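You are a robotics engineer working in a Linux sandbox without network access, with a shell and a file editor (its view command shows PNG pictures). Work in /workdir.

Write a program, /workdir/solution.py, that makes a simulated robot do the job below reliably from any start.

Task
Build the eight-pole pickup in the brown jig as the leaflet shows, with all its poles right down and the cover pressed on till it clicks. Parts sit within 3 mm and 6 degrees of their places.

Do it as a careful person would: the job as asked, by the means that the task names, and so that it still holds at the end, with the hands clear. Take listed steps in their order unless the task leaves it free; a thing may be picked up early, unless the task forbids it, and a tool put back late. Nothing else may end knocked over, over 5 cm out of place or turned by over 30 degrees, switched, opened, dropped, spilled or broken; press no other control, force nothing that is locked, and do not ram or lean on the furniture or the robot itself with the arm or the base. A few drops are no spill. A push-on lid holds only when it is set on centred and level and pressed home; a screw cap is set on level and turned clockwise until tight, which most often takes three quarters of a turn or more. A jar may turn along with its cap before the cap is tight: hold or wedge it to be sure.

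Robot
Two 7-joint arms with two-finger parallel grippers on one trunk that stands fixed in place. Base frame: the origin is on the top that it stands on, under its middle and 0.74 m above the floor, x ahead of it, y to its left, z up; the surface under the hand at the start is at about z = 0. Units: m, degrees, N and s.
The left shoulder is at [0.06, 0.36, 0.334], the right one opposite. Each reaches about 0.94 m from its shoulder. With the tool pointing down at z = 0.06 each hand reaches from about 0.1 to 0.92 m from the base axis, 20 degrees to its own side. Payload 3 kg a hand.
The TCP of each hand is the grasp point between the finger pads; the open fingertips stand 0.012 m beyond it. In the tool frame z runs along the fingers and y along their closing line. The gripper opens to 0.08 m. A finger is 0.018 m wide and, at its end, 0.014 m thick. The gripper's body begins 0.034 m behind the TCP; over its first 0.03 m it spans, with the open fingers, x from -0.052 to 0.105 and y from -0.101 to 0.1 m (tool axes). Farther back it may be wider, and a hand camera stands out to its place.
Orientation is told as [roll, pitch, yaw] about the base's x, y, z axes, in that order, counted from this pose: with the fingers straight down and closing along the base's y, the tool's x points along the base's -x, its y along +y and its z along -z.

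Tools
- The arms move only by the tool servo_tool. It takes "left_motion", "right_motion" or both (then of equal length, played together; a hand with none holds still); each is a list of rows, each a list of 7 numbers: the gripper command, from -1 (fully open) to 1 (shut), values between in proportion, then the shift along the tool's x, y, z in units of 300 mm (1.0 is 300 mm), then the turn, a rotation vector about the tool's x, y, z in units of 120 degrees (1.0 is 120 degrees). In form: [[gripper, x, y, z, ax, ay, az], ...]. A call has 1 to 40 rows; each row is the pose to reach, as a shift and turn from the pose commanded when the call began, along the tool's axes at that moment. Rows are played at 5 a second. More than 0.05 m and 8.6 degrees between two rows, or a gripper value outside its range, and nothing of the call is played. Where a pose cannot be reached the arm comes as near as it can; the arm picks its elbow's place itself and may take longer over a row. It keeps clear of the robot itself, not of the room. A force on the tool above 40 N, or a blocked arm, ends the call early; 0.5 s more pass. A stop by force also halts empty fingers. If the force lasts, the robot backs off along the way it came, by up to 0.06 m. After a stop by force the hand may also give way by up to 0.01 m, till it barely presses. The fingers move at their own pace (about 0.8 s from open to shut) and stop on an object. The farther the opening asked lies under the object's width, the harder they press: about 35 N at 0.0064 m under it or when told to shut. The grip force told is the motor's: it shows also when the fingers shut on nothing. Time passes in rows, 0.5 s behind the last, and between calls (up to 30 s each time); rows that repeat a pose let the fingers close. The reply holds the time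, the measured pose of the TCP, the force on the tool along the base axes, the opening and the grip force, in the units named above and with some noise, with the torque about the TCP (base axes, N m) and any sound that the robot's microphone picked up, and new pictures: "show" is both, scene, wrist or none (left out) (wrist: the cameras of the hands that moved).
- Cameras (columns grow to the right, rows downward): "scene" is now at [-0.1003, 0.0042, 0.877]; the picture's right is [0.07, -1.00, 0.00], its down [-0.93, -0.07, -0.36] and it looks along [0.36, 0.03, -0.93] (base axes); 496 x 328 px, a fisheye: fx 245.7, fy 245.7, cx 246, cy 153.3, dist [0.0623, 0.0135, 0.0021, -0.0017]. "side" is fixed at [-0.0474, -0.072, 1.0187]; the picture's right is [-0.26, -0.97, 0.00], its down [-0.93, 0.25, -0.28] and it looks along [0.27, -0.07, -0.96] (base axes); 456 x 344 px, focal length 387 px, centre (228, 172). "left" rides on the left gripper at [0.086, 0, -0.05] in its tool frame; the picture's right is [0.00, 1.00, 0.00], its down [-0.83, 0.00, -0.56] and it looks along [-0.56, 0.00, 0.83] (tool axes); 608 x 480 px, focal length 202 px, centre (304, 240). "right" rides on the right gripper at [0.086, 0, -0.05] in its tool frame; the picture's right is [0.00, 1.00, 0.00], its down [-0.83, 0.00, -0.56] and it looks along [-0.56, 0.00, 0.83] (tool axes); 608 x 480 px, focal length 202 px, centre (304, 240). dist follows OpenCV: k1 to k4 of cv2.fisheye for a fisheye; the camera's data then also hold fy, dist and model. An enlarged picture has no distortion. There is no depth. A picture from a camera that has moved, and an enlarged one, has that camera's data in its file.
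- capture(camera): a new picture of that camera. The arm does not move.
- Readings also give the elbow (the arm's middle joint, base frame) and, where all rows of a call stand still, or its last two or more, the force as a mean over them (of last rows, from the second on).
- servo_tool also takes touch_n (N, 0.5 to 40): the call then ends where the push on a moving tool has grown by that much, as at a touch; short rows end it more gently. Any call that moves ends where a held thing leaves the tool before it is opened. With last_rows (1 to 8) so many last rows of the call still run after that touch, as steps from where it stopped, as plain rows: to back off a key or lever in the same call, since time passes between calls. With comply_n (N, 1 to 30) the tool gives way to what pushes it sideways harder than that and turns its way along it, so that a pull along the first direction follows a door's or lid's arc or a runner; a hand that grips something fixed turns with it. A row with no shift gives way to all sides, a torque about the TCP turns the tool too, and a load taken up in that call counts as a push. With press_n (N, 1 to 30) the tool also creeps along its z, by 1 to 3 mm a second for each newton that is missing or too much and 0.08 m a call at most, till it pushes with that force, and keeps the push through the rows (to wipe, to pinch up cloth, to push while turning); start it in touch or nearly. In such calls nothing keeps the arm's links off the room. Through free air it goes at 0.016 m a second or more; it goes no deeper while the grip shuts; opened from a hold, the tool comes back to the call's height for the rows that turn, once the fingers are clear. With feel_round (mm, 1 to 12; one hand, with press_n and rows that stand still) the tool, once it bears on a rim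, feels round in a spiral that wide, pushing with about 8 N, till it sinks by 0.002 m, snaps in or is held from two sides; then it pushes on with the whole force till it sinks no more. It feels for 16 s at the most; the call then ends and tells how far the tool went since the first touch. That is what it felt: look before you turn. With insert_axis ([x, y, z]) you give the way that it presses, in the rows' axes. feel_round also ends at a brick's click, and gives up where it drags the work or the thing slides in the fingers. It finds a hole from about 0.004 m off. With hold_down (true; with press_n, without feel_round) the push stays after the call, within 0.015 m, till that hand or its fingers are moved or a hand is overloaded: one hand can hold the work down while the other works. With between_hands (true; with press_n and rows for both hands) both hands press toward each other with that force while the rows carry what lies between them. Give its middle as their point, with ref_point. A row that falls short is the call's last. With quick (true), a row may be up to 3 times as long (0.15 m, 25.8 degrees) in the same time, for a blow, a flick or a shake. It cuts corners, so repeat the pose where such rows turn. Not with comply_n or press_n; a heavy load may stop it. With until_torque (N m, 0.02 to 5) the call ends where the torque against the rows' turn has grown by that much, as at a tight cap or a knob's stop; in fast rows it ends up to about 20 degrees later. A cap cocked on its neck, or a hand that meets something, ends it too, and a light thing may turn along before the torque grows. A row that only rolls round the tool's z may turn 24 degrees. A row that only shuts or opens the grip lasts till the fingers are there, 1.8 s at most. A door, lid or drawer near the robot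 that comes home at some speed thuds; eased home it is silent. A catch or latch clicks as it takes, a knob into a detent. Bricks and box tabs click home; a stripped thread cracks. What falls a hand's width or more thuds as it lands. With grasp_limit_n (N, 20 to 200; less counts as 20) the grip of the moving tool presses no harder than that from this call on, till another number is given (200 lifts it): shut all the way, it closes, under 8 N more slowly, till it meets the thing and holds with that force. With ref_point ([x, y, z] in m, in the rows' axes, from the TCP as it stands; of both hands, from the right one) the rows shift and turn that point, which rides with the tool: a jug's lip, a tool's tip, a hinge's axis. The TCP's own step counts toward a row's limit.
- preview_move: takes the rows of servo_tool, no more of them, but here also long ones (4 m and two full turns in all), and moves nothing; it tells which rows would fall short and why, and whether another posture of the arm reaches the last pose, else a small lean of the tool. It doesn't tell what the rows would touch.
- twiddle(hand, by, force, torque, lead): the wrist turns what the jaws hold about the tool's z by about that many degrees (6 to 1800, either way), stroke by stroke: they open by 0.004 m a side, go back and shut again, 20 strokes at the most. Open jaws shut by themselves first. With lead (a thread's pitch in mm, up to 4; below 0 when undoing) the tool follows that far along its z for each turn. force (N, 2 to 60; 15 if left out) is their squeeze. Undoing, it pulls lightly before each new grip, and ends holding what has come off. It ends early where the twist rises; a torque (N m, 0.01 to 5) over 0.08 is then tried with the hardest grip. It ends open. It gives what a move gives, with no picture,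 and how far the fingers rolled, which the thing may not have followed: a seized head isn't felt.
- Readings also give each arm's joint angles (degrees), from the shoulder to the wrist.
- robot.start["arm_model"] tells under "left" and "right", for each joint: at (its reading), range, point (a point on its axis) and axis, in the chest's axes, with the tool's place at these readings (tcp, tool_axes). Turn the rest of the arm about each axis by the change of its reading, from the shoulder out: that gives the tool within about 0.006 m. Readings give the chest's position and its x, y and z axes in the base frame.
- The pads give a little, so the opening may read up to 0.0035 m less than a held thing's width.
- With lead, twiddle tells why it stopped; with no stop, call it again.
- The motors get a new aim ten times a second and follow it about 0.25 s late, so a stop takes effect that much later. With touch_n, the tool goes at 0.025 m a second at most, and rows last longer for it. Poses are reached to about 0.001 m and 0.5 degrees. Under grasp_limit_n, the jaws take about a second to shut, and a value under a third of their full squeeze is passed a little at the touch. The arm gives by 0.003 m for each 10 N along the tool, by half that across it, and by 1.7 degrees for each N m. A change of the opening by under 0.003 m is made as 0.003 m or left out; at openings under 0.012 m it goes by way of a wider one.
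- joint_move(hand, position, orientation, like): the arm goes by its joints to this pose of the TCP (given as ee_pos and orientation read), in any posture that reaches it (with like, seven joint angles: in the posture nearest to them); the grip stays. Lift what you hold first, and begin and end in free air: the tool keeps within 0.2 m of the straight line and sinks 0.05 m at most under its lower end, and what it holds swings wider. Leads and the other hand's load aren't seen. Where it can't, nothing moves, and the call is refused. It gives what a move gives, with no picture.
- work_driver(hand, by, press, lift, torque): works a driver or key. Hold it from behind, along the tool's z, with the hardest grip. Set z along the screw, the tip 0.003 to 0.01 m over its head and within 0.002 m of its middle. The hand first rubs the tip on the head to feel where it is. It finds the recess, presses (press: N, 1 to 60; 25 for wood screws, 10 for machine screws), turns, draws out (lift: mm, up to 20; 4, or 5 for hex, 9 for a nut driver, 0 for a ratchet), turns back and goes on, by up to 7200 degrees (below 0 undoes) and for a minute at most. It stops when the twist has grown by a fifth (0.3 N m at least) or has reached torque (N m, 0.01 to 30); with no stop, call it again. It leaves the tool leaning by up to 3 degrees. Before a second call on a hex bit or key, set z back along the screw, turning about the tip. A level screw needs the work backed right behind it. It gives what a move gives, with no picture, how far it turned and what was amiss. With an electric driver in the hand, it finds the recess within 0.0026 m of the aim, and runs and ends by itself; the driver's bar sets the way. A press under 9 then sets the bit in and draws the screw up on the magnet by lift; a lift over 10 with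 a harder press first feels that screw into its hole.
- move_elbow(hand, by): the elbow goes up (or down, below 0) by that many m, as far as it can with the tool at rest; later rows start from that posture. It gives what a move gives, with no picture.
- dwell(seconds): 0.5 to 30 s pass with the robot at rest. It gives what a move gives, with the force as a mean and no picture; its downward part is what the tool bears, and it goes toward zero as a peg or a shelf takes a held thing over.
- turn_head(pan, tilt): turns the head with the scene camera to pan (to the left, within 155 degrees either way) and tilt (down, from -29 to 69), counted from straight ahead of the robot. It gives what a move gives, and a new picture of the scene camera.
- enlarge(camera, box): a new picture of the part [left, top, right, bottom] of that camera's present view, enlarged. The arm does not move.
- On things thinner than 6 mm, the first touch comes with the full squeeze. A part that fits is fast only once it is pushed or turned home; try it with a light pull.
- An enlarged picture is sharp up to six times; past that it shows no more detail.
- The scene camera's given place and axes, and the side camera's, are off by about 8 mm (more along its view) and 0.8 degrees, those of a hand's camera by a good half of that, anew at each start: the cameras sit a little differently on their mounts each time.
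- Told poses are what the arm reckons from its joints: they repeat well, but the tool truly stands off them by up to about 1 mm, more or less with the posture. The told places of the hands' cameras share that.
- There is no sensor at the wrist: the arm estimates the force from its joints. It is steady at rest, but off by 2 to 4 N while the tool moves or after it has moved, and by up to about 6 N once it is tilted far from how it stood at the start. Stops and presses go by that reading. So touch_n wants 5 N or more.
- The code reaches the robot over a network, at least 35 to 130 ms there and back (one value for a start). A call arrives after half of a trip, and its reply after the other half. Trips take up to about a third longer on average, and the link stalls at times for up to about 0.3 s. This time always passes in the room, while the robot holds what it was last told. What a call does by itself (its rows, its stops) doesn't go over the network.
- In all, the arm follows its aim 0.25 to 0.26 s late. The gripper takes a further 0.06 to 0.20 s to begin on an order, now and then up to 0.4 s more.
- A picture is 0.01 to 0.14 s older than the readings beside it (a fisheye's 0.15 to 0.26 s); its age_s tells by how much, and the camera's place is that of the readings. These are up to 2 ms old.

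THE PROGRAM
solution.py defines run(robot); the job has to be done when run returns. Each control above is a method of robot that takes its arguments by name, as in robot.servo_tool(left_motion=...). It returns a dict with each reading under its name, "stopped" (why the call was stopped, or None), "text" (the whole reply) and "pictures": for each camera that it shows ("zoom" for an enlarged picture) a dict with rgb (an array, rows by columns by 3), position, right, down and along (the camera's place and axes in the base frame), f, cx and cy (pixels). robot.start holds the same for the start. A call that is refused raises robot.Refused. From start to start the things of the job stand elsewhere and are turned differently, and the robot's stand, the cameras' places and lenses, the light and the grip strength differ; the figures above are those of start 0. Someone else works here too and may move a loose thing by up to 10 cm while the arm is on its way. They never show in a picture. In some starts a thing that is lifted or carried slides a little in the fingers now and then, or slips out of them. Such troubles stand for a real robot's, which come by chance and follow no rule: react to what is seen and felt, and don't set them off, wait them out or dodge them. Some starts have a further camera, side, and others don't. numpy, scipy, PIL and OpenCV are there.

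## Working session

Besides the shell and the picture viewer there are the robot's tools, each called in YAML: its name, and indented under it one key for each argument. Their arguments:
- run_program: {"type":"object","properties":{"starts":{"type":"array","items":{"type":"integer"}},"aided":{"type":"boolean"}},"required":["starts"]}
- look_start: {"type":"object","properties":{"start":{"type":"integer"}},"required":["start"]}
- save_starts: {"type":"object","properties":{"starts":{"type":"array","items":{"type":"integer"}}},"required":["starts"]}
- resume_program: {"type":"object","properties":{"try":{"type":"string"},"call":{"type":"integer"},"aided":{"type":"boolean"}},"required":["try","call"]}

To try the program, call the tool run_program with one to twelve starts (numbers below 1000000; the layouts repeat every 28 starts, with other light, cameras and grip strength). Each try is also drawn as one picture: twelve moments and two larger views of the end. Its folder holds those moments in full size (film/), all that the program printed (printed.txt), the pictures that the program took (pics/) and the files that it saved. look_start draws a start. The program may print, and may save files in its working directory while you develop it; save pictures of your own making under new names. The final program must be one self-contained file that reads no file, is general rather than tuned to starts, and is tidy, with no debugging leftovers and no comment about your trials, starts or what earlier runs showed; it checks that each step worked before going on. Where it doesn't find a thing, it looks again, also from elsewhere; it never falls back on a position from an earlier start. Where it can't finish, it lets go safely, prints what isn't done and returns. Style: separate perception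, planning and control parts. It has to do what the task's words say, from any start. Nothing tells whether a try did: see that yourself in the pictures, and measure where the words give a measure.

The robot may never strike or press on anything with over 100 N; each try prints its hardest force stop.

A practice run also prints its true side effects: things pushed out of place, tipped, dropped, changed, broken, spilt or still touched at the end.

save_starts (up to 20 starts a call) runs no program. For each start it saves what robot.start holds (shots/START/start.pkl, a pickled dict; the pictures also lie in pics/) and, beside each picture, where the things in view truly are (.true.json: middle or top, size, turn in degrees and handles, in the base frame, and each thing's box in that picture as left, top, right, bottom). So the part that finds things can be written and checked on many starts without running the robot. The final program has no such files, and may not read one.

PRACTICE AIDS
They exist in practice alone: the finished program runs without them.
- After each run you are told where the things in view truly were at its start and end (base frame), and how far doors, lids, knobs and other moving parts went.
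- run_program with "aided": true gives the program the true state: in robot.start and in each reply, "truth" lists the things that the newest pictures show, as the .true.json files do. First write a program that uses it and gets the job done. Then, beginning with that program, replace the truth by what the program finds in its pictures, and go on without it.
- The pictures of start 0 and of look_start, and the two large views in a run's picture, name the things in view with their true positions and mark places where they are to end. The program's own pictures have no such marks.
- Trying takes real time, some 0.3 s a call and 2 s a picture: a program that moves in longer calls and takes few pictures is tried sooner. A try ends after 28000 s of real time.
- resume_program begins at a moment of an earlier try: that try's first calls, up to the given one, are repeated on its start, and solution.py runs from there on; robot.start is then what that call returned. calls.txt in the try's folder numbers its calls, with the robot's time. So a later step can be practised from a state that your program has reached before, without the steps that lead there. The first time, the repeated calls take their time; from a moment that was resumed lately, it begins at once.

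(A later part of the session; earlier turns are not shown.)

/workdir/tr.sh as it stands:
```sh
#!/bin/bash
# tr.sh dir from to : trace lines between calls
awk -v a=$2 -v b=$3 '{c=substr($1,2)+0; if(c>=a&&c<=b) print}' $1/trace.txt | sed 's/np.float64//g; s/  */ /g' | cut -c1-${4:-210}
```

```bash
cd /workdir && ./tr.sh runs/018_start15 55 75 170; ./tr.sh runs/018_start18 310 326 170; OMP_NUM_THREADS=1 python show.py runs/018_start15 58 63 runs/018_start18 313 318:1
```

```text
[55] l follow t=66 [ 148. -218.3 16.3 114.1 30. ] err [-0.23 0.54 -0.1 ] F [ 0.5 -1.5 1.6] w 46.5 
[56] fit baseplate sup 0.78 n 311 moved [-0.64 -0.12 -0.19 0.03 0.02 0.14] f 413
[57] l follow t=68 [ 148.3 -218.9 56.6 114.1 30. ] err [ 0.07 -0.06 0.28] F [-1. -0.8 0.4] w 46.5 
[58] l jump t=70 [ 126. -199. 112. 101. 24.] True q [ 54. 25. 20. 133. -59. 0. -129.] dq 1 w 46.8 
[59] l jump t=72 [ 180. -161. 146. 90. 30.] True q [ 43. 17. 28. 146. -20. -10. -182.] dq 9 w 46.8 
[60] l jump t=73 [ 180. -162. 56. 90. 30.] True q [ 58. 31. 15. 143. -8. -22. -193.] dq 4 w 46.8 
[62] l follow t=74 [ 180.1 -161.4 56.2 90.1 29.9] err [ 0.14 -0.1 -0.11] F [ 0.5 -0.1 -1.2] w 46.8 
[62] arrived q [ 58. 32. 15. 143. -8. -22. -193.] planned [ 60. 39. 14. 140. -5. -26. -197.] clear [51.]
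[63] fit baseplate sup 0.30 n 312 moved [-0.32 0.15 -1.76 0.03 -4.93 0.02] f 373
[64] l follow t=78 [ 180.7 -159.3 16.6 89.9 34.7] err [0.58 0.24 3.61] F [ 0. -1. 1.7] w 46.5 {'touch_n': 6.0} NO stopped in row 12 (left hand): the force on the tool cha
[65] l follow t=79 [ 179.9 -160.4 16.4 89.7 34.8] err [-0.22 -0.86 3.41] F [-0.3 -0.6 1.1] w 46.5 {'touch_n': 6.0} NO stopped in row 2 (left hand): the force on the tool 
[66] l follow t=81 [ 179.9 -160.4 16.3 89.7 34.8] err [ 0. 0. -0.1] F [-0.4 -0.6 0.3] w 53.6 
[67] l follow t=82 [ 179.5 -160.1 54.5 89.7 34.7] err [-0.4 0.3 -0.15] F [ 0.2 -0.2 -0.5] w 53.6 
[67] MOVE baseplate ('left', 'baseplate', 'seat', 0.4, '[ 180. -196. 14. -90. 0.]', (57.6), '[ 325. -196. 27. -90. -0.]')
[68] l jump t=84 [ 195. -228. 145. 90. 35.] True q [ 50. 25. 23. 135. -13. -12. -188.] dq 1 w 53.6 
[69] l jump t=86 [ 194. -222. 102. 148. 12.] True q [ 58. 27. 16. 131. -12. 2. -127.] dq 4 w 53.6 
[70] l jump t=88 [ 189. -210. 71. -150. -5.] True q [ 68. 29. 8. 126. -5. 14. -70.] dq 2 w 53.6 
[71] l jump t=90 [ 180. -196. 52. -90. -0.] True q [ 78. 31. -0. 122. 0. 27. -12.] dq 1 w 53.6 
[73] l follow t=91 [ 179.6 -196.2 51.6 -89.9 -0.1] err [-0.4 -0.25 0.1 ] F [0. 1.5 0.9] w 57.7 
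[73] arrived q [ 78. 31. -0. 122. 0. 27. -12.] planned [ 79. 36. -1. 120. 1. 23. -13.] clear [36.]
[74] sighting baseplate sup 0.76 n 373 moved [ 0.77 0.7 -0.15 -0. -0. 1.33] f 636
[75] l follow t=93 [ 180.7 -196.2 33.6 -88.9 -0.1] err [-0. 0.4 0.1] F [-1.1 -0.5 0.9] w 57.7 
[310] l follow t=334 [324. -73.3 31.5 4.6 0.3] err [-0.22 0.16 -0.01] F [ 0.8 0.1 -0.5] w 62.6 
[311] l follow t=336 [324.4 -73.6 16.2 4.5 -0.1] err [ 0.18 -0.14 0.2 ] F [-0.3 -0.2 0.1] w 62.6 {'touch_n': 8.0} 
[312] l follow t=338 [324.4 -73.6 16.2 4.6 -0.1] err [ 0.14 -0.1 0.15] F [-0.4 -0.3 0.1] w 50.6 
[313] fit cover sup 0.75 n 272 moved [ 0.15 0.1 -0.79 0.11 0.24 -0.15] f 495
[314] l follow t=340 [324.4 -73.4 65.6 4.6 -0.1] err [ 0.14 0.1 -0.02] F [ 0.3 0.1 -1.7] w 50.6 
[316] l follow t=344 [ 324.2 -196. 65.3 -89.9 -0.1] err [-0.21 -0.03 -0.1 ] F [-0.5 0.5 -0.6] w 50.2 
[316] arrived q [ 56. 35. 9. 112. -9. 34. -20.] planned [ 64. 38. 1. 111. -1. 31. -25.] clear [110.]
[317] sighting jig sup 0.67 n 245 moved [-0.34 -0.18 -0.56 0. -0. -0.11] f 430
[318] fit cover sup 0.66 n 272 moved [ 2.66 -0.17 -3.69 -0.67 0.02 0.09] f 416
[319] l follow t=345 [ 324.2 -192.9 63. -90.4 -0.3] err [-0.16 0.04 0.12] F [ 0.1 -0.2 -1.1] w 50.2 
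[320] l follow t=347 [ 324.5 -192.9 42.4 -90.4 -0.3] err [0.14 0.04 5.52] F [-0.4 0.2 1.8] w 50.2 {'touch_n': 6.0} NO stopped in row 8 (left hand): the force on the tool 
[321] l follow t=348 [ 324.5 -192.8 42.5 -90.4 -0.3] err [0.14 0.14 5.62] F [-0.5 0.7 1.1] w 50.2 {'touch_n': 6.0} NO stopped in row 2 (left hand): the force on the tool 
[321] ENTER cover True lift 0.0 off [0.14 0.14 1.62]
[322] HEARD snap
[322] l follow t=350 [ 324.6 -192.5 40.7 -90.4 -0.2] err [ 0.1 0.3 -1.8] F [-5.3 10.2 19.3] w 50.2 {'press_n': 20.0} {'heard': 'snap'}
[323] l follow t=353 [ 324.5 -192.4 40.8 -90.4 -0.2] err [-0.1 0.1 0.1] F [ 0.7 -0.3 -0.8] w 58.2 
[324] l follow t=354 [ 325.2 -192.8 53.1 -90.4 -0.2] err [ 0.6 -0.3 -7.83] F [ 1.1 -0.1 -0.5] w 58.2 NO 
[325] sighting jig sup 0.68 n 323 moved [-0.88 -0.08 -0.69 0. 0. -0.03] f 413
[326] seated_fit cover sup 0.71 n 255 moved [-0.75 -0.34 -0.45 -0.04 0.21 0.11] f 496
[326] SITS cover True rel [-1.35 -0.33 -0. ]Traceback (most recent call last):
  File "/workdir/show.py", line 23, in <module>
    v=unpack(E[0]['views'][0])
             ~^^^
IndexError: list index out of range
```

```bash
cd /workdir && ls && wc -l src/*.py && cat mk.sh && cat src/10_geometry.py src/20_parts.py
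```

```text
b.py
b2.py
ba.py
c.py
c2.py
dev.py
dims.py
dims2.py
ed.py
explib.py
he_b.pkl
lay.py
lib.py
mk.sh
off.py
pics
pv.pkl
pvf.pkl
runs
shots
show.py
solution.py
src
start0
t_c2.py
t_cal.py
t_cl.py
t_cl2.py
t_cl3.py
t_cl4.py
t_d.py
t_f.py
t_face.py
t_ik.py
t_pl.py
t_pole.py
t_pv.py
t_pv2.py
t_sv.py
t_sv2.py
tr.sh
v
x1.py
x2.py
xutil.py
  228 src/10_geometry.py
  183 src/20_parts.py
  167 src/30_vision.py
  298 src/40_survey.py
   79 src/45_inspection.py
   85 src/50_kinematics.py
  470 src/60_planning.py
  177 src/70_control.py
   88 src/75_pilot.py
  279 src/80_task.py
 2054 total
#!/bin/bash
# lib.py = all sections; solution.py = lib + optional extra file
cd /workdir; cat src/[0-9]*.py > lib.py
if [ -n "$1" ]; then cat lib.py "$@" > solution.py; fi
"""Builds the eight-pole pickup in its jig.

Lengths are in mm and angles in degrees; a pose is a 4 x 4 matrix. The file has
five parts: geometry, perception, planning, control and the task itself.
"""
import functools
import itertools
from dataclasses import dataclass

import cv2
import numpy as np
from scipy import fft, ndimage
from scipy.spatial import ConvexHull
from scipy.spatial.transform import Rotation

# =============================================================================
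# Geometry
# =============================================================================

HANDS = ("left", "right")
UP = np.array([0.0, 0.0, 1.0])
POINTING_DOWN = np.diag([-1.0, 1.0, -1.0])
CORNERS = ((1, 1), (-1, 1), (-1, -1), (1, -1))


def frame(rotation, position):
    pose = np.eye(4)
    pose[:3, :3], pose[:3, 3] = rotation, position
    return pose


def motion(x=0.0, y=0.0, z=0.0, rx=0.0, ry=0.0, rz=0.0):
    """The pose that a shift and a rotation vector lead to."""
    return frame(cv2.Rodrigues(np.radians([rx, ry, rz], dtype=float))[0], (x, y, z))


def motion_of(pose):
    """The six numbers that motion() turns into this pose."""
    return np.r_[pose[:3, 3], Rotation.from_matrix(pose[:3, :3]).as_rotvec(degrees=True)]


def inverse(pose):
    return frame(pose[:3, :3].T, -pose[:3, :3].T @ pose[:3, 3])


def transform(pose, points):
    return np.asarray(points, float) @ pose[:3, :3].T + pose[:3, 3]


def shifted(pose, shift):
    """The pose moved along the base axes."""
    return frame(pose[:3, :3], pose[:3, 3] + shift)


def yaw_of(pose):
    return np.degrees(np.arctan2(pose[1, 0], pose[0, 0]))


def tilt_of(pose):
    return np.degrees(np.arccos(np.clip(abs(pose[2, 2]), 0, 1)))


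def flattened(pose, z=None):
    """The level pose with the same place and yaw."""
    return motion(pose[0, 3], pose[1, 3], pose[2, 3] if z is None else z, rz=yaw_of(pose))


def raised(pose, height):
    return shifted(pose, height * UP)


def tool_pose(x, y, z, yaw=0.0, pitch=0.0):
    """A tool that points down; a pitch above zero leans the hand away from its camera's side."""
    return motion(x, y, z, rz=yaw) @ frame(POINTING_DOWN, (0, 0, 0)) @ motion(ry=pitch)


def station_of(tool):
    """The five numbers that tool_pose() turns into this pose."""
    return np.r_[tool[:3, 3], np.degrees([np.arctan2(-tool[0, 1], tool[1, 1]), np.arctan2(tool[2, 0], -tool[2, 2])])]


def wrapped(angle):
    return (angle + 180) % 360 - 180


def gap_between(a, b):
    """Distance and angle from one pose to another."""
    step = motion_of(inverse(a) @ b)
    return np.linalg.norm(step[:3]), np.linalg.norm(step[3:])


def blend(a, b, share):
    return a @ motion(*(share * motion_of(inverse(a) @ b)))


def unit(vectors):
    vectors = np.asarray(vectors, float)
    return vectors / np.maximum(np.linalg.norm(vectors, axis=-1, keepdims=True), 1e-9)


def rectangle(half_x, half_y, x=0.0, y=0.0, radius=0.0, pieces=5):
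    """Corner points of a rectangle, anticlockwise, with rounded corners if asked."""
    turns = np.linspace(0, np.pi / 2, pieces + 1) if radius else np.zeros(1)
    return np.vstack([np.c_[x + sx * (half_x - radius) + radius * np.cos(turns + k * np.pi / 2),
                            y + sy * (half_y - radius) + radius * np.sin(turns + k * np.pi / 2)]
                      for k, (sx, sy) in enumerate(CORNERS)])


def ring(radius, x=0.0, y=0.0, pieces=16):
    turns = np.arange(pieces) * 2 * np.pi / pieces
    return np.c_[x + radius * np.cos(turns), y + radius * np.sin(turns)]


def distance_to_segment(points, start, end):
    share = ((points - start) @ (end - start) / np.sum((end - start) ** 2)).clip(0, 1)
    return np.linalg.norm(points - start - share[..., None] * (end - start), axis=-1)


class Solid:
    """A convex body, kept as its corners and the planes that bound it."""

    def __init__(self, corners, normals=None):
        self.corners = np.asarray(corners, float)
        if normals is None:
            normals = np.unique(ConvexHull(self.corners).equations[:, :3].round(5), axis=0)
        self.normals, self.offsets = normals, (self.corners @ normals.T).max(axis=0)
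        self.low, self.high = self.corners.min(axis=0), self.corners.max(axis=0)

    @classmethod
    def prism(cls, outline, foot, top):
        return cls([(*corner, z) for corner in outline for z in (foot, top)])

    @classmethod
    def box(cls, xs, ys, zs):
        return cls(list(itertools.product(xs, ys, zs)), np.vstack([np.eye(3), -np.eye(3)]))

    def placed(self, pose):
        return Solid(transform(pose, self.corners), self.normals @ pose[:3, :3].T)

    def swept(self, shift):
        """The room that the body takes up on a straight move."""
        sides = np.cross(self.normals, shift)
        sides = unit(sides[np.linalg.norm(sides, axis=1) > 1e-3])
        return Solid(np.vstack([self.corners, self.corners + shift]), np.vstack([self.normals, sides, -sides]))

    def distance(self, points):
        """A lower bound of the distance to each point; below zero inside."""
        return (points @ self.normals.T - self.offsets).max(axis=-1)

    def separation(self, other):
        """A lower bound of the distance to another body; below zero if they may overlap."""
        return max(((other.corners @ self.normals.T).min(axis=0) - self.offsets).max(),
                   ((self.corners @ other.normals.T).min(axis=0) - other.offsets).max())

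    def may_hide(self, points, eye):
        """False if one of its planes has the eye and all the points well outside."""
        return (np.minimum((points @ self.normals.T).min(axis=0), self.normals @ eye) - self.offsets).max() < 1

    def hides(self, points, eye, margin):
        """Whether the body, grown by the margin, lies between each point and the eye."""
        height = points @ self.normals.T - self.offsets - margin
        slope = (eye - points) @ self.normals.T
        slope[np.abs(slope) < 1e-9] = 1e-9
        crossing = -height / slope
        enter = np.where(slope < 0, crossing, 0.0).max(axis=1).clip(0.0)
        leave = np.where(slope > 0, crossing, 1.0).min(axis=1).clip(None, 1.0)
        return enter < leave


class Shape:
    """What a thing looks like: its edges, its upright rods and the solids that hide them."""

    def __init__(self, name, size, spacing=2.0):
        self.name, self.size, self.spacing = name, np.array(size, float), spacing
        self.hull = Solid.prism(rectangle(size[0] / 2, size[1] / 2), 0, size[2])
        self.points, self.tangents = np.zeros((0, 3)), np.zeros((0, 3))
        self.solids, self.rods = [], []

    def as_in(self, view):
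        """The shape as it was when this view was taken."""
        return self

    def add_line(self, start, end):
        start, end = np.array(start, float), np.array(end, float)
        count = max(1, round(np.linalg.norm(end - start) / self.spacing))
        shares = (np.arange(count)[:, None] + 0.5) / count
        self.points = np.vstack([self.points, start + shares * (end - start)])
        self.tangents = np.vstack([self.tangents, np.tile(unit(end - start), (count, 1))])

    def add_loop(self, outline, z):
        for start, end in zip(outline, np.roll(outline, -1, axis=0)):
            self.add_line((*start, z), (*end, z))

    def add_circle(self, radius, x, y, z, count=16):
        spokes = ring(1.0, pieces=count)
        self.points = np.vstack([self.points, np.c_[(x, y) + radius * spokes, np.full(count, z)]])
        self.tangents = np.vstack([self.tangents, np.c_[-spokes[:, 1], spokes[:, 0], np.zeros(count)]])

    def add_block(self, outline, foot, top, edges=("top",)):
        self.solids.append(Solid.prism(outline, foot, top))
        if "top" in edges:
            self.add_loop(outline, top)
        if "foot" in edges:
            self.add_loop(outline, foot)
        if "sides" in edges:
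            for corner in outline:
                self.add_line((*corner, foot), (*corner, top))

    def add_rod(self, radius, x, y, foot, top):
        self.rods.append((radius, x, y, foot, top))
        self.solids.append(Solid.prism(ring(radius, x, y, 12), foot, top))

    def edges_seen_from(self, eye):
        """Edge points and tangents, with the flanks that the rods show to this eye."""
        points, tangents = [self.points], [self.tangents]
        for radius, x, y, foot, top in self.rods:
            heights = np.linspace(foot, top, round((top - foot) / self.spacing) + 2)[1:-1]
            toward = eye[:2] - (x, y)
            bearing = np.arctan2(toward[1], toward[0])
            spread = np.arccos(min(1.0, radius / max(np.linalg.norm(toward), 1e-6)))
            for turn in (bearing - spread, bearing + spread):
                flank = (x + radius * np.cos(turn), y + radius * np.sin(turn))
                points.append(np.c_[np.tile(flank, (len(heights), 1)), heights])
                tangents.append(np.tile(UP, (len(heights), 1)))
        return np.vstack(points), np.vstack(tangents)

    def solids_at(self, pose):
        return [solid.placed(pose) for solid in self.solids]


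# ----------------------------------------------------------------------------- the things of the job
# Each shape has its origin in the middle of its foot, x along its length and z up.

JIG_TOP = 14.0
HOLE_PLACES = (-28.5, -9.5, 9.5, 28.5)
ROW_PLACES = (-11.8, 11.8)


def jig_shape():
    shape = Shape("jig", (138, 79, 18))
    shape.add_block(rectangle(68.8, 39.5), 0, JIG_TOP, edges=())
    shape.add_loop(rectangle(68.8, 39.5), JIG_TOP - 0.3)
    for side in (-1, 1):
        shape.add_block(rectangle(2.83, 30.07, side * 48.85), JIG_TOP, 16.85, edges=("top", "foot"))
    for sx, sy in CORNERS:
        shape.add_block(rectangle(14.92, 2.76, sx * 31.1, sy * 27.31), JIG_TOP, 16.85, edges=("top", "foot"))
        shape.add_block(ring(3.2, sx * 61.1, sy * 30.0, 8), JIG_TOP, 18.0, edges=())
        shape.add_circle(5.17, sx * 61.1, sy * 30.0, 15.15)
    return shape


def baseplate_shape():
    shape = Shape("baseplate", (89.6, 46.6, 18))
    shape.add_block(rectangle(44.75, 23.35), 0, 2.2, edges=("top", "foot"))
    for side in (-1, 1):
        shape.add_block(rectangle(44.8, 2.52, 0, side * 20.75), 2.2, 8.0, edges=("top", "sides"))
        shape.add_block(rectangle(1.35, 5.8, side * 35.3), 2.2, 6.9)
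    for sx, sy in CORNERS:
        shape.add_rod(1.5, sx * 40.25, sy * 11.8, 2.2, 15.0)
        shape.add_block(rectangle(1.93, 1.08, sx * 19.0, sy * 7.8), 2.2, 6.05)
    return shape


def magnet_shape():
    shape = Shape("magnet", (65.6, 11.8, 6), spacing=1.5)
    shape.add_block(rectangle(32.75, 5.87), 0, 5.95, edges=("top", "foot", "sides"))
    return shape


def coil_shape():
    shape = Shape("coil", (89, 22.5, 12))
    flange = rectangle(44.5, 11.25, radius=9.0)
    shape.add_block(flange, 0, 1.05, edges=("top", "foot"))
    shape.add_block(flange, 10.95, 12.0, edges=("top", "foot"))
    shape.add_block(rectangle(37, 10.3, radius=9.0, pieces=3), 1.05, 10.95, edges=())
    for x in HOLE_PLACES:
        shape.add_circle(5.17, x, 0, 12.0)
    for side in (-1, 1):
        shape.add_circle(2.12, side * 40.27, 0, 12.0, count=10)
    shape.hull = Solid.prism(rectangle(44.5, 11.25, radius=9.0, pieces=2), 0, 12)
    return shape


@functools.lru_cache(maxsize=None)
def coil_face(filled):
    """The top of a built coil, with the heads of the poles in these holes."""
    shape = Shape("coil", COIL.size, spacing=3.0)
    shape.add_loop(rectangle(44.5, 11.25, radius=9.0), 12.0)
    for x in HOLE_PLACES:
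        if x in filled:
            shape.add_circle(3.98, x, 0, 18.2, count=14)
        else:
            shape.add_circle(5.17, x, 0, 12.0, count=40)
    for side in (-1, 1):
        shape.add_circle(2.12, side * 40.27, 0, 12.0, count=20)
    return shape


def pole_head():
    """What shows of a pole in its seat."""
    shape = Shape("pole", (9.5, 9.5, 24), spacing=0.8)
    shape.add_rod(4.75, 0, 0, 19.0, 22.8)
    shape.add_circle(3.98, 0, 0, 24.0, count=36)
    return shape


def pole_shape():
    shape = Shape("pole", (9.5, 9.5, 24), spacing=1.2)
    shape.add_rod(4.75, 0, 0, 1.2, 22.8)
    shape.add_circle(3.98, 0, 0, 24.0, count=24)
    for z in (1.2, 22.8):
        shape.add_circle(4.75, 0, 0, z, count=24)
    shape.hull = Solid.prism(ring(4.9, pieces=12), 0, 24)
    return shape


def cover_shape():
    shape = Shape("cover", (94.6, 51.4, 16))
    shape.add_block(rectangle(47.3, 25.65, radius=3.2, pieces=2), 0, 15.5, edges=("foot",))
    shape.add_loop(rectangle(46.75, 25.2, radius=2.6, pieces=2), 16.0)
    for x, y in itertools.product(HOLE_PLACES, ROW_PLACES):
        shape.add_circle(5.7, x, y, 16.0)
    return shape


def rack_shape():
    shape = Shape("rack", (130.6, 61.8, 7.5))
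    shape.add_block(rectangle(65.3, 30.9), 0, 7.4, edges=("top", "foot"))
    for x, y in itertools.product((-48.35, -16.1, 16.1, 48.35), (-16.1, 16.1)):
        shape.add_circle(5.44, x, y, 7.4)
    return shape


def box_shape(length, width, height):
    shape = Shape("box", (length, width, height))
    shape.add_block(rectangle(length / 2, width / 2), 0, height, edges=("top", "foot", "sides"))
    return shape


def leaflet_shape():
    """A card that stands like a tent, with its printed face towards -x."""
    shape = Shape("leaflet", (193, 420, 265), spacing=12.0)
    shape.hull = Solid([(x, y, z) for y in (-210, 210) for x, z in ((-96.5, 0), (0, 265), (96.5, 0))])
    shape.solids.append(shape.hull)
    shape.add_line((-96.5, -210, 0), (-96.5, 210, 0))
    for y in (-210, 210):
        shape.add_line((-96.5, y, 0), (0, y, 265))
    return shape


JIG, BASEPLATE, MAGNET = jig_shape(), baseplate_shape(), magnet_shape()
COIL, POLE, COVER = coil_shape(), pole_shape(), cover_shape()
POLE_HEAD, RACK, LEAFLET = pole_head(), rack_shape(), leaflet_shape()
BOXES = (box_shape(90, 52, 36), box_shape(100, 50, 34))

PARTS = ((BASEPLATE, 1), (MAGNET, 1), (COIL, 2), (POLE, 8), (COVER, 1))
LYING_POLE = motion(-12, 0, 4.75, ry=90)
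RESTS = {POLE: (np.eye(4), LYING_POLE)}


# ----------------------------------------------------------------------------- the hand, in the tool frame

WIDE_OPEN = 80.0
FINGERTIP = 12.0
CAMERA_MOUNT = frame(np.array([[0, 1, 0], unit([-0.8265, 0, -0.563]), unit([-0.563, 0, 0.8265])]).T, (86, 0, -50))

# Edges of one finger that face the camera; y counts from the face of its pad.
FINGER_EDGES = (((8.84, 9.40, 9.61), (9.10, 9.33, -5.62)), ((8.69, 14.30, 9.47), (8.87, 14.35, -5.80)),
                ((8.13, 0.19, 10.17), (8.17, 9.20, 10.33)), ((10.51, 7.95, -5.97), (-8.69, 7.97, -5.95)),
                ((-8.84, 0.44, -5.28), (-8.71, 8.18, -5.56)), ((9.30, 15.85, -6.64), (10.36, 25.65, -23.13)),
                ((-8.79, 7.87, -5.79), (-9.92, 15.38, -18.81)), ((10.47, 25.14, -23.26), (10.44, 25.21, -35.26)))

FINGER_SOLIDS = (
    Solid.box((-9, 9), (0, 14.4), (-6, FINGERTIP - 0.5)),
    Solid([(sx * x, y, z) for sx in (-1, 1) for x, y, z in
           ((9.5, 8, -6), (9.5, 15.9, -6), (10.5, 25.7, -23), (10.5, 25.7, -35), (10.5, 12, -35))]))

BODY_SOLIDS = (
    Solid([(sx * x, sy * y, z) for sx, sy in CORNERS for x, y, z in ((20, 102, -34), (31, 104, -90), (31, 104, -112))]),
    Solid([(x, sy * 20, z) for sy in (-1, 1) for x, z in ((70, -42), (106, -46), (112, -85), (20, -112), (20, -80))]),
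    Solid.box((-55, -15), (-20, 20), (-82, -42)),
    Solid.prism(ring(46, pieces=8), -262, -112),
    Solid.prism(ring(88, pieces=8), -157, -118))

ARM_COLUMNS = [Solid.prism(ring(88, 60, y), 0, 340) for y in (-360, 360)]


@functools.lru_cache(maxsize=64)
def finger_solids(opening):
    return [solid.placed(motion(y=side * opening / 2, rz=90 - 90 * side))
            for side in (-1, 1) for solid in FINGER_SOLIDS]


def hand_solids(opening):
    return [*finger_solids(opening), *BODY_SOLIDS]


class Fingers:
    """The edges of both fingers, at the opening that each view was taken with."""

    @staticmethod
    @functools.lru_cache(maxsize=8)
    def at(opening):
        shape = Shape("fingers", (18, opening + 50, 45), spacing=0.8)
        for side, edge in itertools.product((-1, 1), np.array(FINGER_EDGES)):
            start, end = (edge + (0, opening / 2, 0)) * (1, side, 1)
            shape.add_line(start + 0.08 * (end - start), end + 0.08 * (start - end))
        return shape

    def as_in(self, view):
        return self.at(view.opening)
```

```bash
cd /workdir && cat src/30_vision.py src/40_survey.py
```

```text
# =============================================================================
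# Perception: pictures and edge fitting
# =============================================================================

class View:
    """A picture with the pose of the camera that took it."""

    def __init__(self, picture, pose, screens=(), opening=80.0):
        self.rgb = np.ascontiguousarray(picture["rgb"])
        self.focal = float(picture["f"])
        self.centre = np.array([picture["cx"], picture["cy"]], float) - 0.5
        self.pose, self.screens, self.opening = pose, list(screens), opening
        self._light, self._fields = None, {}

    @property
    def eye(self):
        return self.pose[:3, 3]

    def project(self, points):
        local = (points - self.eye) @ self.pose[:3, :3]
        return self.centre + self.focal * local[..., :2] / np.maximum(local[..., 2:], 1e-3)

    def holds(self, pixels, border=4.0):
        rows, columns = self.rgb.shape[:2]
        return ((pixels >= border) & (pixels <= (columns - 1 - border, rows - 1 - border))).all(axis=-1)

    def sees(self, points, screens=()):
        """Which points lie in the picture and are hidden neither by the hand nor by the screens."""
        seen = self.holds(self.project(points))
        if not seen.any():
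            return seen
        for solid, margin in [*((solid, 0.8) for solid in self.screens), *((solid, -0.15) for solid in screens)]:
            if seen.any() and solid.may_hide(points, self.eye):
                seen[seen] = ~solid.hides(points[seen], self.eye, margin)
        return seen

    def grain_at(self, point):
        """Millimetres to a pixel at this point."""
        return max((point - self.eye) @ self.pose[:3, 2], 1.0) / self.focal

    @property
    def light(self):
        """The smoothed picture in linear light, where blur does not shift an edge."""
        if self._light is None:
            self._light = cv2.GaussianBlur((self.rgb.astype(np.float32) / 128) ** 2.2, (0, 0), 0.8)
        return self._light

    def field(self, blur):
        """Edge directions as doubled angles, of length near one on any clear edge."""
        blur = round(2 * max(blur, 0.5)) / 2
        if blur not in self._fields:
            self._fields[blur] = cv2.GaussianBlur(edge_field(self.rgb), (0, 0), blur)
        return self._fields[blur]


def edge_field(rgb, faint=1.8):
    smooth = cv2.GaussianBlur(rgb.astype(np.float32), (0, 0), 0.9)
    dx, dy = (cv2.Sobel(smooth, -1, *order, scale=1 / 8) for order in ((1, 0), (0, 1)))
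    doubled = np.dstack([(dx * dx - dy * dy).mean(axis=2), (2 * dx * dy).mean(axis=2)])
    strength = np.hypot(doubled[..., 0], doubled[..., 1])
    ridge = strength / (cv2.dilate(strength, np.ones((5, 5))) + 1e-6)
    return doubled * (ridge / (strength + faint ** 2))[..., None]


def sample(image, pixels, method=cv2.INTER_LINEAR):
    pixels = pixels.astype(np.float32)
    return cv2.remap(image, pixels[..., 0], pixels[..., 1], method, borderMode=cv2.BORDER_REPLICATE)


class Outline:
    """The edge points of a posed shape that one view shows, and how they move with the pose."""

    def __init__(self, view, shape, pose, screens=()):
        local, tangents = shape.edges_seen_from(transform(inverse(pose), view.eye))
        points = transform(pose, local)
        seen = view.sees(points, [*shape.solids_at(pose), *screens])
        self.view, self.index, self.points = view, np.flatnonzero(seen), points[seen]
        self.pixels = view.project(self.points)
        self.along = unit(view.project(self.points + 0.05 * tangents[seen] @ pose[:3, :3].T) - self.pixels)
        self.across = self.along[:, ::-1] * (-1, 1)
        axes = pose[:3, :3].T
        speeds = np.concatenate([np.broadcast_to(axes, (len(self.points), 3, 3)),
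                                 np.radians(np.cross(axes, (self.points - pose[:3, 3])[:, None]))], axis=1)
        self.flow = (view.project(self.points[:, None] + 0.01 * speeds) - self.pixels[:, None]).swapaxes(1, 2) / 0.01

    def scores(self, steps, blur):
        """Summed agreement with the picture's edges, for each small motion of the shape."""
        shifts = (self.flow.reshape(-1, 6) @ steps.T).reshape(len(self.pixels), 2, -1).transpose(0, 2, 1)
        values = sample(self.view.field(blur), self.pixels[:, None] + shifts)
        nx, ny = self.across.T
        return (nx * nx - ny * ny) @ values[..., 0] + (2 * nx * ny) @ values[..., 1]

    def offsets(self, reach, faint=1.2):
        """How far across each point the likeliest edge lies, in pixels, and how clear it is (0 to 1)."""
        steps = np.arange(-reach - 1.5, reach + 1.6, 0.5)
        line = self.pixels[:, None] + steps[None, :, None] * self.across[:, None]
        profile = sum(sample(self.view.light, line + side * self.along[:, None], cv2.INTER_CUBIC)
                      for side in (-1.5, 0.0, 1.5)) / 3
        slope = np.sqrt(((profile[:, 2:] - profile[:, :-2]) ** 2).mean(axis=2))
        level = ndimage.uniform_filter1d(profile.mean(axis=2), 7, axis=1, mode="nearest")[:, 2:-2]
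        before, here, after = slope[:, :-2], slope[:, 1:-1], slope[:, 2:]
        contrast = 58 * here / (level.clip(0) + 0.02) ** 0.545
        clarity = np.where((here >= before) & (here > after), contrast ** 2 / (contrast ** 2 + 9 * faint ** 2), 0.0)
        places = steps[2:-2] + 0.25 * (before - after) / np.minimum(before - 2 * here + after, -1e-9)
        merit = np.where(clarity > 0, clarity * np.exp(-0.5 * (places.clip(-99, 99) / (0.6 * reach)) ** 2), 0.0)
        best = (np.arange(len(merit)), merit.argmax(axis=1))
        return np.where(clarity[best] > 0, places[best], 0.0), clarity[best]


@dataclass
class Fit:
    pose: np.ndarray
    support: float = 0.0
    count: int = 0
    spread: np.ndarray = None


def outlines_of(shape, pose, views, screens):
    outlines = [Outline(view, shape.as_in(view), pose, screens) for view in views]
    return [outline for outline in outlines if len(outline.pixels) >= 6]


def search(shape, pose, views, span, screens=(), keep=3):
    """The best few poses on a grid round this one; span is its half size in the shape's own axes."""
    outlines = outlines_of(shape, pose, views, screens)
    if not outlines:
        return []
    speed = np.sqrt(np.mean(np.vstack([(outline.flow ** 2).sum(axis=1) for outline in outlines]), axis=0))
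    travel, blur = np.asarray(span, float) * speed, 1.0
    while np.prod(2 * np.floor(travel / (1.5 * blur) + 0.5) + 1) > 12000:
        blur += 0.5
    axes = [np.linspace(-half, half, 2 * count + 1) if count else np.zeros(1)
            for half, count in zip(span, np.floor(travel / (1.5 * blur) + 0.5).astype(int))]
    steps = np.stack(np.meshgrid(*axes, indexing="ij"), axis=-1)
    scores = sum(outline.scores(steps.reshape(-1, 6), blur) for outline in outlines).reshape(steps.shape[:-1])
    peaks = np.argwhere(scores == ndimage.maximum_filter(scores, 3, mode="nearest"))
    peaks = sorted(map(tuple, peaks), key=lambda peak: -scores[peak])[:keep]
    return [pose @ motion(*steps[peak]) for peak in peaks]


def refine(shape, pose, views, anchor, leeway, screens=()):
    """Draws the shape onto the edges near it; leeway says how far it may stray from the anchor."""
    stiffness = np.diag(1 / np.maximum(leeway, 1e-3) ** 2)
    for reach, tolerance in ((4.0, 2.0), (3.0, 1.0), (2.0, 0.6), (2.0, 0.5)):
        outlines = outlines_of(shape, pose, views, screens)
        if not outlines:
            return Fit(pose)
        slopes = np.vstack([np.einsum("ni,nij->nj", outline.across, outline.flow) for outline in outlines])
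        offsets, clarity = np.hstack([outline.offsets(reach) for outline in outlines])
        astray, step = motion_of(inverse(anchor) @ pose), np.zeros(6)
        for _ in range(4):
            weights = clarity / (1 + ((offsets - slopes @ step) / tolerance) ** 2)
            normal = (slopes.T * weights) @ slopes + stiffness
            step = np.linalg.solve(normal, slopes.T @ (weights * offsets) - stiffness @ astray)
        pose = pose @ motion(*step)
    support = np.mean(clarity * np.exp(-0.5 * ((offsets - slopes @ step) / 0.7) ** 2))
    return Fit(pose, float(support), len(offsets), np.sqrt(np.diag(np.linalg.inv(normal))))


def locate(shape, guess, views, span, leeway=None, screens=()):
    """The pose near the guess that explains the pictures best."""
    leeway = np.asarray(span if leeway is None else leeway, float)
    starts = [guess, *search(shape, guess, views, span, screens)]
    fits = [refine(shape, start, views, guess, leeway, screens) for start in starts]
    return max(fits, key=lambda fit: fit.support * np.sqrt(fit.count))


# ----------------------------------------------------------------------------- finding things on the bench

WORK_AREA = ((50, -700), (510, 50))
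GUITAR_HEIGHT, GUITAR_FITTINGS = 45.0, 72.0


@dataclass(eq=False)
class Thing:
    shape: Shape
    pose: np.ndarray
    support: float = 1.0
    mate: "Thing" = None

    @property
    def place(self):
        return transform(self.pose, (0, 0, self.shape.size[2] / 2))

    @property
    def hull(self):
        return self.shape.hull.placed(self.pose)

    @property
    def solids(self):
        return self.shape.solids_at(self.pose)


def joined(tiles):
    """Rows of adjoining pictures as one, with their exposures evened out."""
    def matched(tile, edge, neighbour):
        return tile * np.median((neighbour + 1) / (edge + 1), axis=0)

    rows = []
    for row in tiles:
        strip = row[0].astype(np.float32)
        for tile in row[1:]:
            strip = np.hstack([strip, matched(tile, tile[:, :2].mean(axis=1), strip[:, -2:].mean(axis=1))])
        rows.append(matched(strip, strip[:2].mean(axis=0), rows[-1][-2:].mean(axis=0)) if rows else strip)
    return np.vstack(rows).clip(0, 255).astype(np.uint8)


class TopView:
    """A stretch of the bench as the given views show it from above, at any height."""

    def __init__(self, views, low, high, step=1.0):
        self.views, self.low, self.step = views, np.array(low, float), step
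        self.cells = tuple(np.ceil((np.array(high) - low) / step).astype(int))
        self._fields = {}

    def points(self, z, stride=1):
        xs, ys = (self.low[k] + self.step * np.arange(0, self.cells[k], stride) for k in (0, 1))
        return np.stack(np.broadcast_arrays(xs[:, None], ys[None, :], float(z)), axis=-1)

    def picture(self, view, z, fineness=1):
        """The view's colours on this plane."""
        step = self.step / fineness
        corner = self.low - (self.step - step) / 2
        plane = np.array([[0, step, corner[0]], [step, 0, corner[1]], [0, 0, z]]) - np.outer(view.eye, (0, 0, 1))
        lens = np.array([[view.focal, 0, view.centre[0]], [0, view.focal, view.centre[1]], [0, 0, 1]])
        return cv2.warpPerspective(view.rgb, lens @ view.pose[:3, :3].T @ plane,
                                   (self.cells[1] * fineness, self.cells[0] * fineness),
                                   flags=cv2.INTER_LINEAR | cv2.WARP_INVERSE_MAP, borderMode=cv2.BORDER_REPLICATE)

    def shown(self, view, z):
        points = self.points(z, 4)
        seen = view.sees(points.reshape(-1, 3)).reshape(points.shape[:2])
        return np.kron(ndimage.minimum_filter(seen, 2), np.ones((4, 4), bool))[:self.cells[0], :self.cells[1]]

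    def field(self, z):
        """Edge directions on this plane, as complex doubled angles, averaged over the views."""
        if z not in self._fields:
            total, count = np.zeros((*self.cells, 2), np.float32), np.zeros(self.cells, np.float32)
            for view in self.views:
                shown = self.shown(view, z)
                field = cv2.resize(edge_field(self.picture(view, z, 2)), self.cells[::-1], interpolation=cv2.INTER_AREA)
                total += field * shown[..., None]
                count += shown
            self._fields[z] = (total[..., 0] - 1j * total[..., 1]) / -np.maximum(count, min(2, len(self.views)))
        return self._fields[z]

    def covered(self, solids, margin=0.0):
        """Which cells lie under these solids."""
        mask = np.zeros(self.cells, np.uint8)
        for solid in solids:
            cells = ((solid.corners[:, 1::-1] - self.low[::-1]) / self.step).round().astype(np.int32)
            cv2.fillConvexPoly(mask, cv2.convexHull(cells), 1)
        return cv2.distanceTransform(1 - mask, cv2.DIST_L2, 3) <= margin / self.step

    def likely_poses(self, shape, rest, count, taken=()):
        """Where the edges that the shape shows from above, resting so, match best."""
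        eye = np.array([1.0, 1.0, 5000.0])
        local, tangents = shape.edges_seen_from(transform(inverse(rest), eye))
        points, tangents = transform(rest, local), tangents @ rest[:3, :3].T
        seen = (np.abs(tangents[:, 2]) < 0.5) & (points[:, 2] > 0.3 * points[:, 2].max())
        for solid in shape.solids_at(rest):
            seen &= ~solid.hides(points, eye, -0.15)
        levels = 2 * np.round(points[:, 2] / 2)
        levels = [(z, seen & (levels == z)) for z in np.unique(levels) if (seen & (levels == z)).sum() > seen.sum() / 5]
        places, doubled = points[:, 0] + 1j * points[:, 1], -(tangents[:, 0] + 1j * tangents[:, 1]) ** 2
        radius = np.abs(places).max()
        size = [fft.next_fast_len(int(n + radius / self.step) + 2) for n in self.cells]
        spectra = [fft.fft2(ndimage.gaussian_filter(self.field(z), 0.8), size) for z, _ in levels]
        best, best_yaw = np.full(self.cells, -np.inf), np.zeros(self.cells)
        for yaw in np.linspace(0, np.pi, int(np.pi * radius / 2 / self.step) if radius > 6 else 1, endpoint=False):
            product = 0
            for spectrum, (_, chosen) in zip(spectra, levels):
                cells, stencil = places[chosen] * np.exp(1j * yaw) / self.step, np.zeros(size, np.complex64)
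                np.add.at(stencil, (cells.real.round().astype(int), cells.imag.round().astype(int)),
                          doubled[chosen] * np.exp(2j * yaw))
                product = product + spectrum * fft.fft2(stencil).conj()
            score = fft.ifft2(product).real[:self.cells[0], :self.cells[1]]
            best_yaw[score > best] = np.degrees(yaw)
            best = np.maximum(best, score)
        best[self.covered(taken, 3.0)] = -np.inf
        peaks = np.argwhere((best == ndimage.maximum_filter(best, int(9 / self.step))) & (best > 0))
        peaks = sorted(map(tuple, peaks), key=lambda peak: -best[peak])[:count]
        return [motion(*(self.low + self.step * np.array(peak)), rz=best_yaw[peak]) @ rest for peak in peaks]


def is_lying(pose):
    return tilt_of(pose) > 60


def on_table(pose, shift, turn, height=0.5):
    """Span or leeway, in a resting thing's own axes, for a shift and a turn on the table."""
    upright = np.abs(pose[2, :3])
    return np.r_[shift + (height - shift) * upright, 0.02 + turn * upright]


def find(top, shape, things, obstacles=(), most=1, rest=np.eye(4), least=0.4):
    """Up to so many things of this shape, apart from those that are known."""
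    taken, found = [*(thing.hull for thing in things), *obstacles], []
    screens = [thing.hull for thing in things]
    turn = 0.0 if shape is POLE and not is_lying(rest) else 3.0
    for guess in top.likely_poses(shape, rest, 3 + 4 * most if shape.size[1] < 15 else 2 + most, taken):
        near = [solid for solid in screens if solid.distance(guess[:3, 3]) < 50 + shape.size[0] / 2]
        span = on_table(guess, 1.5 * top.step, turn / 2, 0)
        fit = locate(shape, guess, top.views, span, on_table(guess, 2, turn), near)
        found.append(Thing(shape, raised(fit.pose, guess[2, 3] - fit.pose[2, 3]),
                           fit.support * min(1.0, fit.count / len(shape.points))))
    chosen = []
    for thing in sorted(found, key=lambda thing: -thing.support):
        apart = all(thing.hull.separation(other.hull) > -3 for other in [*things, *chosen])
        if apart and thing.support >= least and len(chosen) < most:
            chosen.append(thing)
    return chosen


def paleness(view):
    """From 0 where the picture has the colour of the bench to 1 where it has that of paper."""
    colours = np.log(cv2.GaussianBlur(view.rgb, (0, 0), 0.8).astype(np.float32) + 8)
    warmth = colours[..., 0] - colours[..., 2]
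    bench = view.project(np.array(list(itertools.product(range(150, 400, 10), range(-420, -200, 10), [0.0]))))
    return ((np.median(sample(warmth, bench[None])) - warmth) / 0.25).clip(0, 1)


def find_leaflets(views):
    """The standing cards beyond the work: pale faces with straight edges."""
    margin = np.array([(-93, y, 9.0) for y in range(-200, 201, 20)])
    beside = np.array([(-96.5 + 0.364 * z, y, z) for y in (-222, 222) for z in range(10, 80, 10)])
    papers = [paleness(view) for view in views]

    def merit(places, yaw):
        total = 0
        for view, paper in zip(views, papers):
            def pixels_of(points):
                return view.project(places[:, None] + transform(motion(rz=yaw), points))

            pixels = pixels_of(LEAFLET.points[::2])
            du, dv = unit(pixels_of(LEAFLET.points[::2] + LEAFLET.tangents[::2]) - pixels).transpose(2, 0, 1)
            values = sample(view.field(1.5), pixels) * view.holds(pixels)[..., None]
            total -= (values[..., 0] * (du * du - dv * dv) + values[..., 1] * 2 * du * dv).sum(axis=1)
            for points, sign in ((margin, 1), (beside, -1)):
                pixels = pixels_of(points)
                total += sign * ((sample(paper, pixels) - 0.5) * view.holds(pixels)).sum(axis=1)
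        return total

    xs, ys, yaws = np.arange(440, 700, 6.0), np.arange(-1000, 300, 8.0), np.arange(-12, 13, 2.0)
    places = np.array(list(itertools.product(xs, ys, [0.0])))
    scores = np.array([merit(places, yaw) for yaw in yaws])
    best = scores.max(axis=0).reshape(len(xs), len(ys))
    peaks = np.flatnonzero(best == ndimage.maximum_filter(best, 5))
    fits = []
    for peak in sorted(peaks, key=lambda peak: -best.flat[peak])[:20]:
        guess = motion(*places[peak], rz=yaws[scores[:, peak].argmax()])
        fits.append(locate(LEAFLET, guess, views, (6, 30, 0, 0, 0, 1.5), (6, 20, 0.5, 0.02, 0.02, 2)))
    leaflets = []
    for fit in sorted(fits, key=lambda fit: -fit.support * merit(fit.pose[None, :3, 3], yaw_of(fit.pose))[0]):
        leaflet = Thing(LEAFLET, fit.pose, fit.support)
        if fit.support > 0.38 and all(leaflet.hull.separation(other.hull) > -5 for other in leaflets):
            leaflets.append(leaflet)
    return leaflets


def find_guitar(views):
    """Solids round the teal guitar body and round the fittings that stand on it."""
    top = TopView(views, (40, -400), (560, 400), 2.0)
    votes, seen = np.zeros(top.cells), np.zeros(top.cells)
    for view in views:
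        colours = np.log(top.picture(view, GUITAR_HEIGHT).astype(np.float32) + 8)
        redness, shown = colours[..., 0] - colours[..., 1], top.shown(view, GUITAR_HEIGHT)
        votes += shown & (redness < np.percentile(redness[shown], 70) - 0.45)
        seen += shown
    labels, count = ndimage.label(ndimage.binary_opening(votes >= np.maximum(0.5 * seen, 1), iterations=2))
    if not count:
        return []
    body = labels == 1 + np.argmax(np.bincount(labels.ravel())[1:])
    places = top.points(0)[ndimage.binary_dilation(body, iterations=5)][:, :2].astype(np.float32)
    regions = [(np.abs(places[:, 0] - x) <= 18, GUITAR_HEIGHT) for x in range(40, 580, 32)]
    regions.append((places[:, 1] > places[:, 1].min() + 140, GUITAR_FITTINGS))
    outlines = [(cv2.approxPolyDP(cv2.convexHull(places[region]), 1.5, True)[:, 0], height)
                for region, height in regions if region.sum() > 20]
    return [Solid.prism(outline, 0, height) for outline, height in outlines if len(outline) > 2]


class Bench:
    """Where the things on the bench were last seen."""

    def __init__(self):
        self.jig, self.built, self.loose = None, [], []
        self.fixtures, self.leaflets, self.guitar = [], [], []

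    @property
    def things(self):
        return [self.jig, *self.built, *self.loose, *self.fixtures]

    def area(self, reach):
        """The corners of the bench to so far on either side of the jig."""
        return (50, self.jig.pose[1, 3] - reach), (510, self.jig.pose[1, 3] + reach)

    def missing(self, shape):
        return dict(PARTS)[shape] - sum(thing.shape is shape for thing in self.built + self.loose)

    def screens(self, thing):
        """The solids near a thing that may hide it."""
        hull = thing.hull
        others = [other for other in self.things if other is not thing and other.hull.separation(hull) < 45]
        return [solid for other in others for solid in other.solids]

    def looks_of(self, thing):
        """The shape by which a thing is found best as it now stands."""
        if thing.shape is not COIL or thing not in self.built:
            return thing.shape
        places = [transform(inverse(thing.pose), pole.place)[0] for pole in self.built if pole.mate is thing]
        return coil_face(tuple(x for x in HOLE_PLACES if any(abs(x - place) < 5 for place in places)))

    def near_hand(self, tool, opening, thing):
        """The other things that the hand comes close to."""
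        solids = [solid.placed(tool) for solid in hand_solids(opening)]
        return [other for other in (self.jig, *self.loose, *self.fixtures)
                if other is not thing and min(solid.separation(other.hull) for solid in solids) < 5]

    def move(self, thing, pose):
        """Gives a thing a new pose; what is built on it goes along."""
        change, thing.pose = pose @ inverse(thing.pose), pose
        for other in self.built:
            if other.mate is thing:
                self.move(other, change @ other.pose)

    def find_jig(self, views):
        if self.jig and locate(JIG, self.jig.pose, views, (2, 2, 0, 0, 0, 0), None, self.screens(self.jig)).support > 0.25:
            return True
        for jig in find(TopView(views, *WORK_AREA, 2.0), JIG, [], least=0.28):
            self.jig = self.jig or jig
            self.move(self.jig, min((jig.pose, jig.pose @ motion(rz=180)), key=lambda pose: gap_between(pose, self.jig.pose)[1]))
            return True
        return False

    def read_survey(self, close_views, wide_views):
        """Finds everything anew; False if the jig does not show."""
        if not self.find_jig(close_views):
            return False
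        self.loose, self.fixtures = [], []
        self.align(close_views)
        top = TopView(close_views, *self.area(450), 2.0)
        for shape in (RACK, *BOXES):
            self.fixtures += find(top, shape, self.things, least=0.33)
        self.leaflets, self.guitar = find_leaflets(wide_views), find_guitar(wide_views)
        self.find_missing(close_views, *self.area(225))
        return True

    def align(self, views):
        """Shifts each view so that all agree on the jig."""
        for view in views:
            fit = locate(JIG, self.jig.pose, [view], (2, 2, 0, 0, 0, 0), (2, 2, 0.01, 0.01, 0.01, 0.01),
                         [thing.hull for thing in self.built])
            if fit.support > 0.3:
                view.pose = shifted(view.pose, self.jig.pose[:3, 3] - fit.pose[:3, 3])

    def find_missing(self, views, low, high):
        coarse, fine = TopView(views, low, high, 2.0), TopView(views, low, high, 1.0)
        obstacles = [*(leaflet.hull for leaflet in self.leaflets), *self.guitar]
        for shape, least in ((COVER, 0.4), (BASEPLATE, 0.4), (COIL, 0.4), (MAGNET, 0.45), (POLE, 0.3)):
            for rest in RESTS.get(shape, [np.eye(4)]):
                if self.missing(shape):
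                    top = fine if shape.size[1] < 15 else coarse
                    self.loose += find(top, shape, self.things, obstacles, self.missing(shape), rest, least)
```

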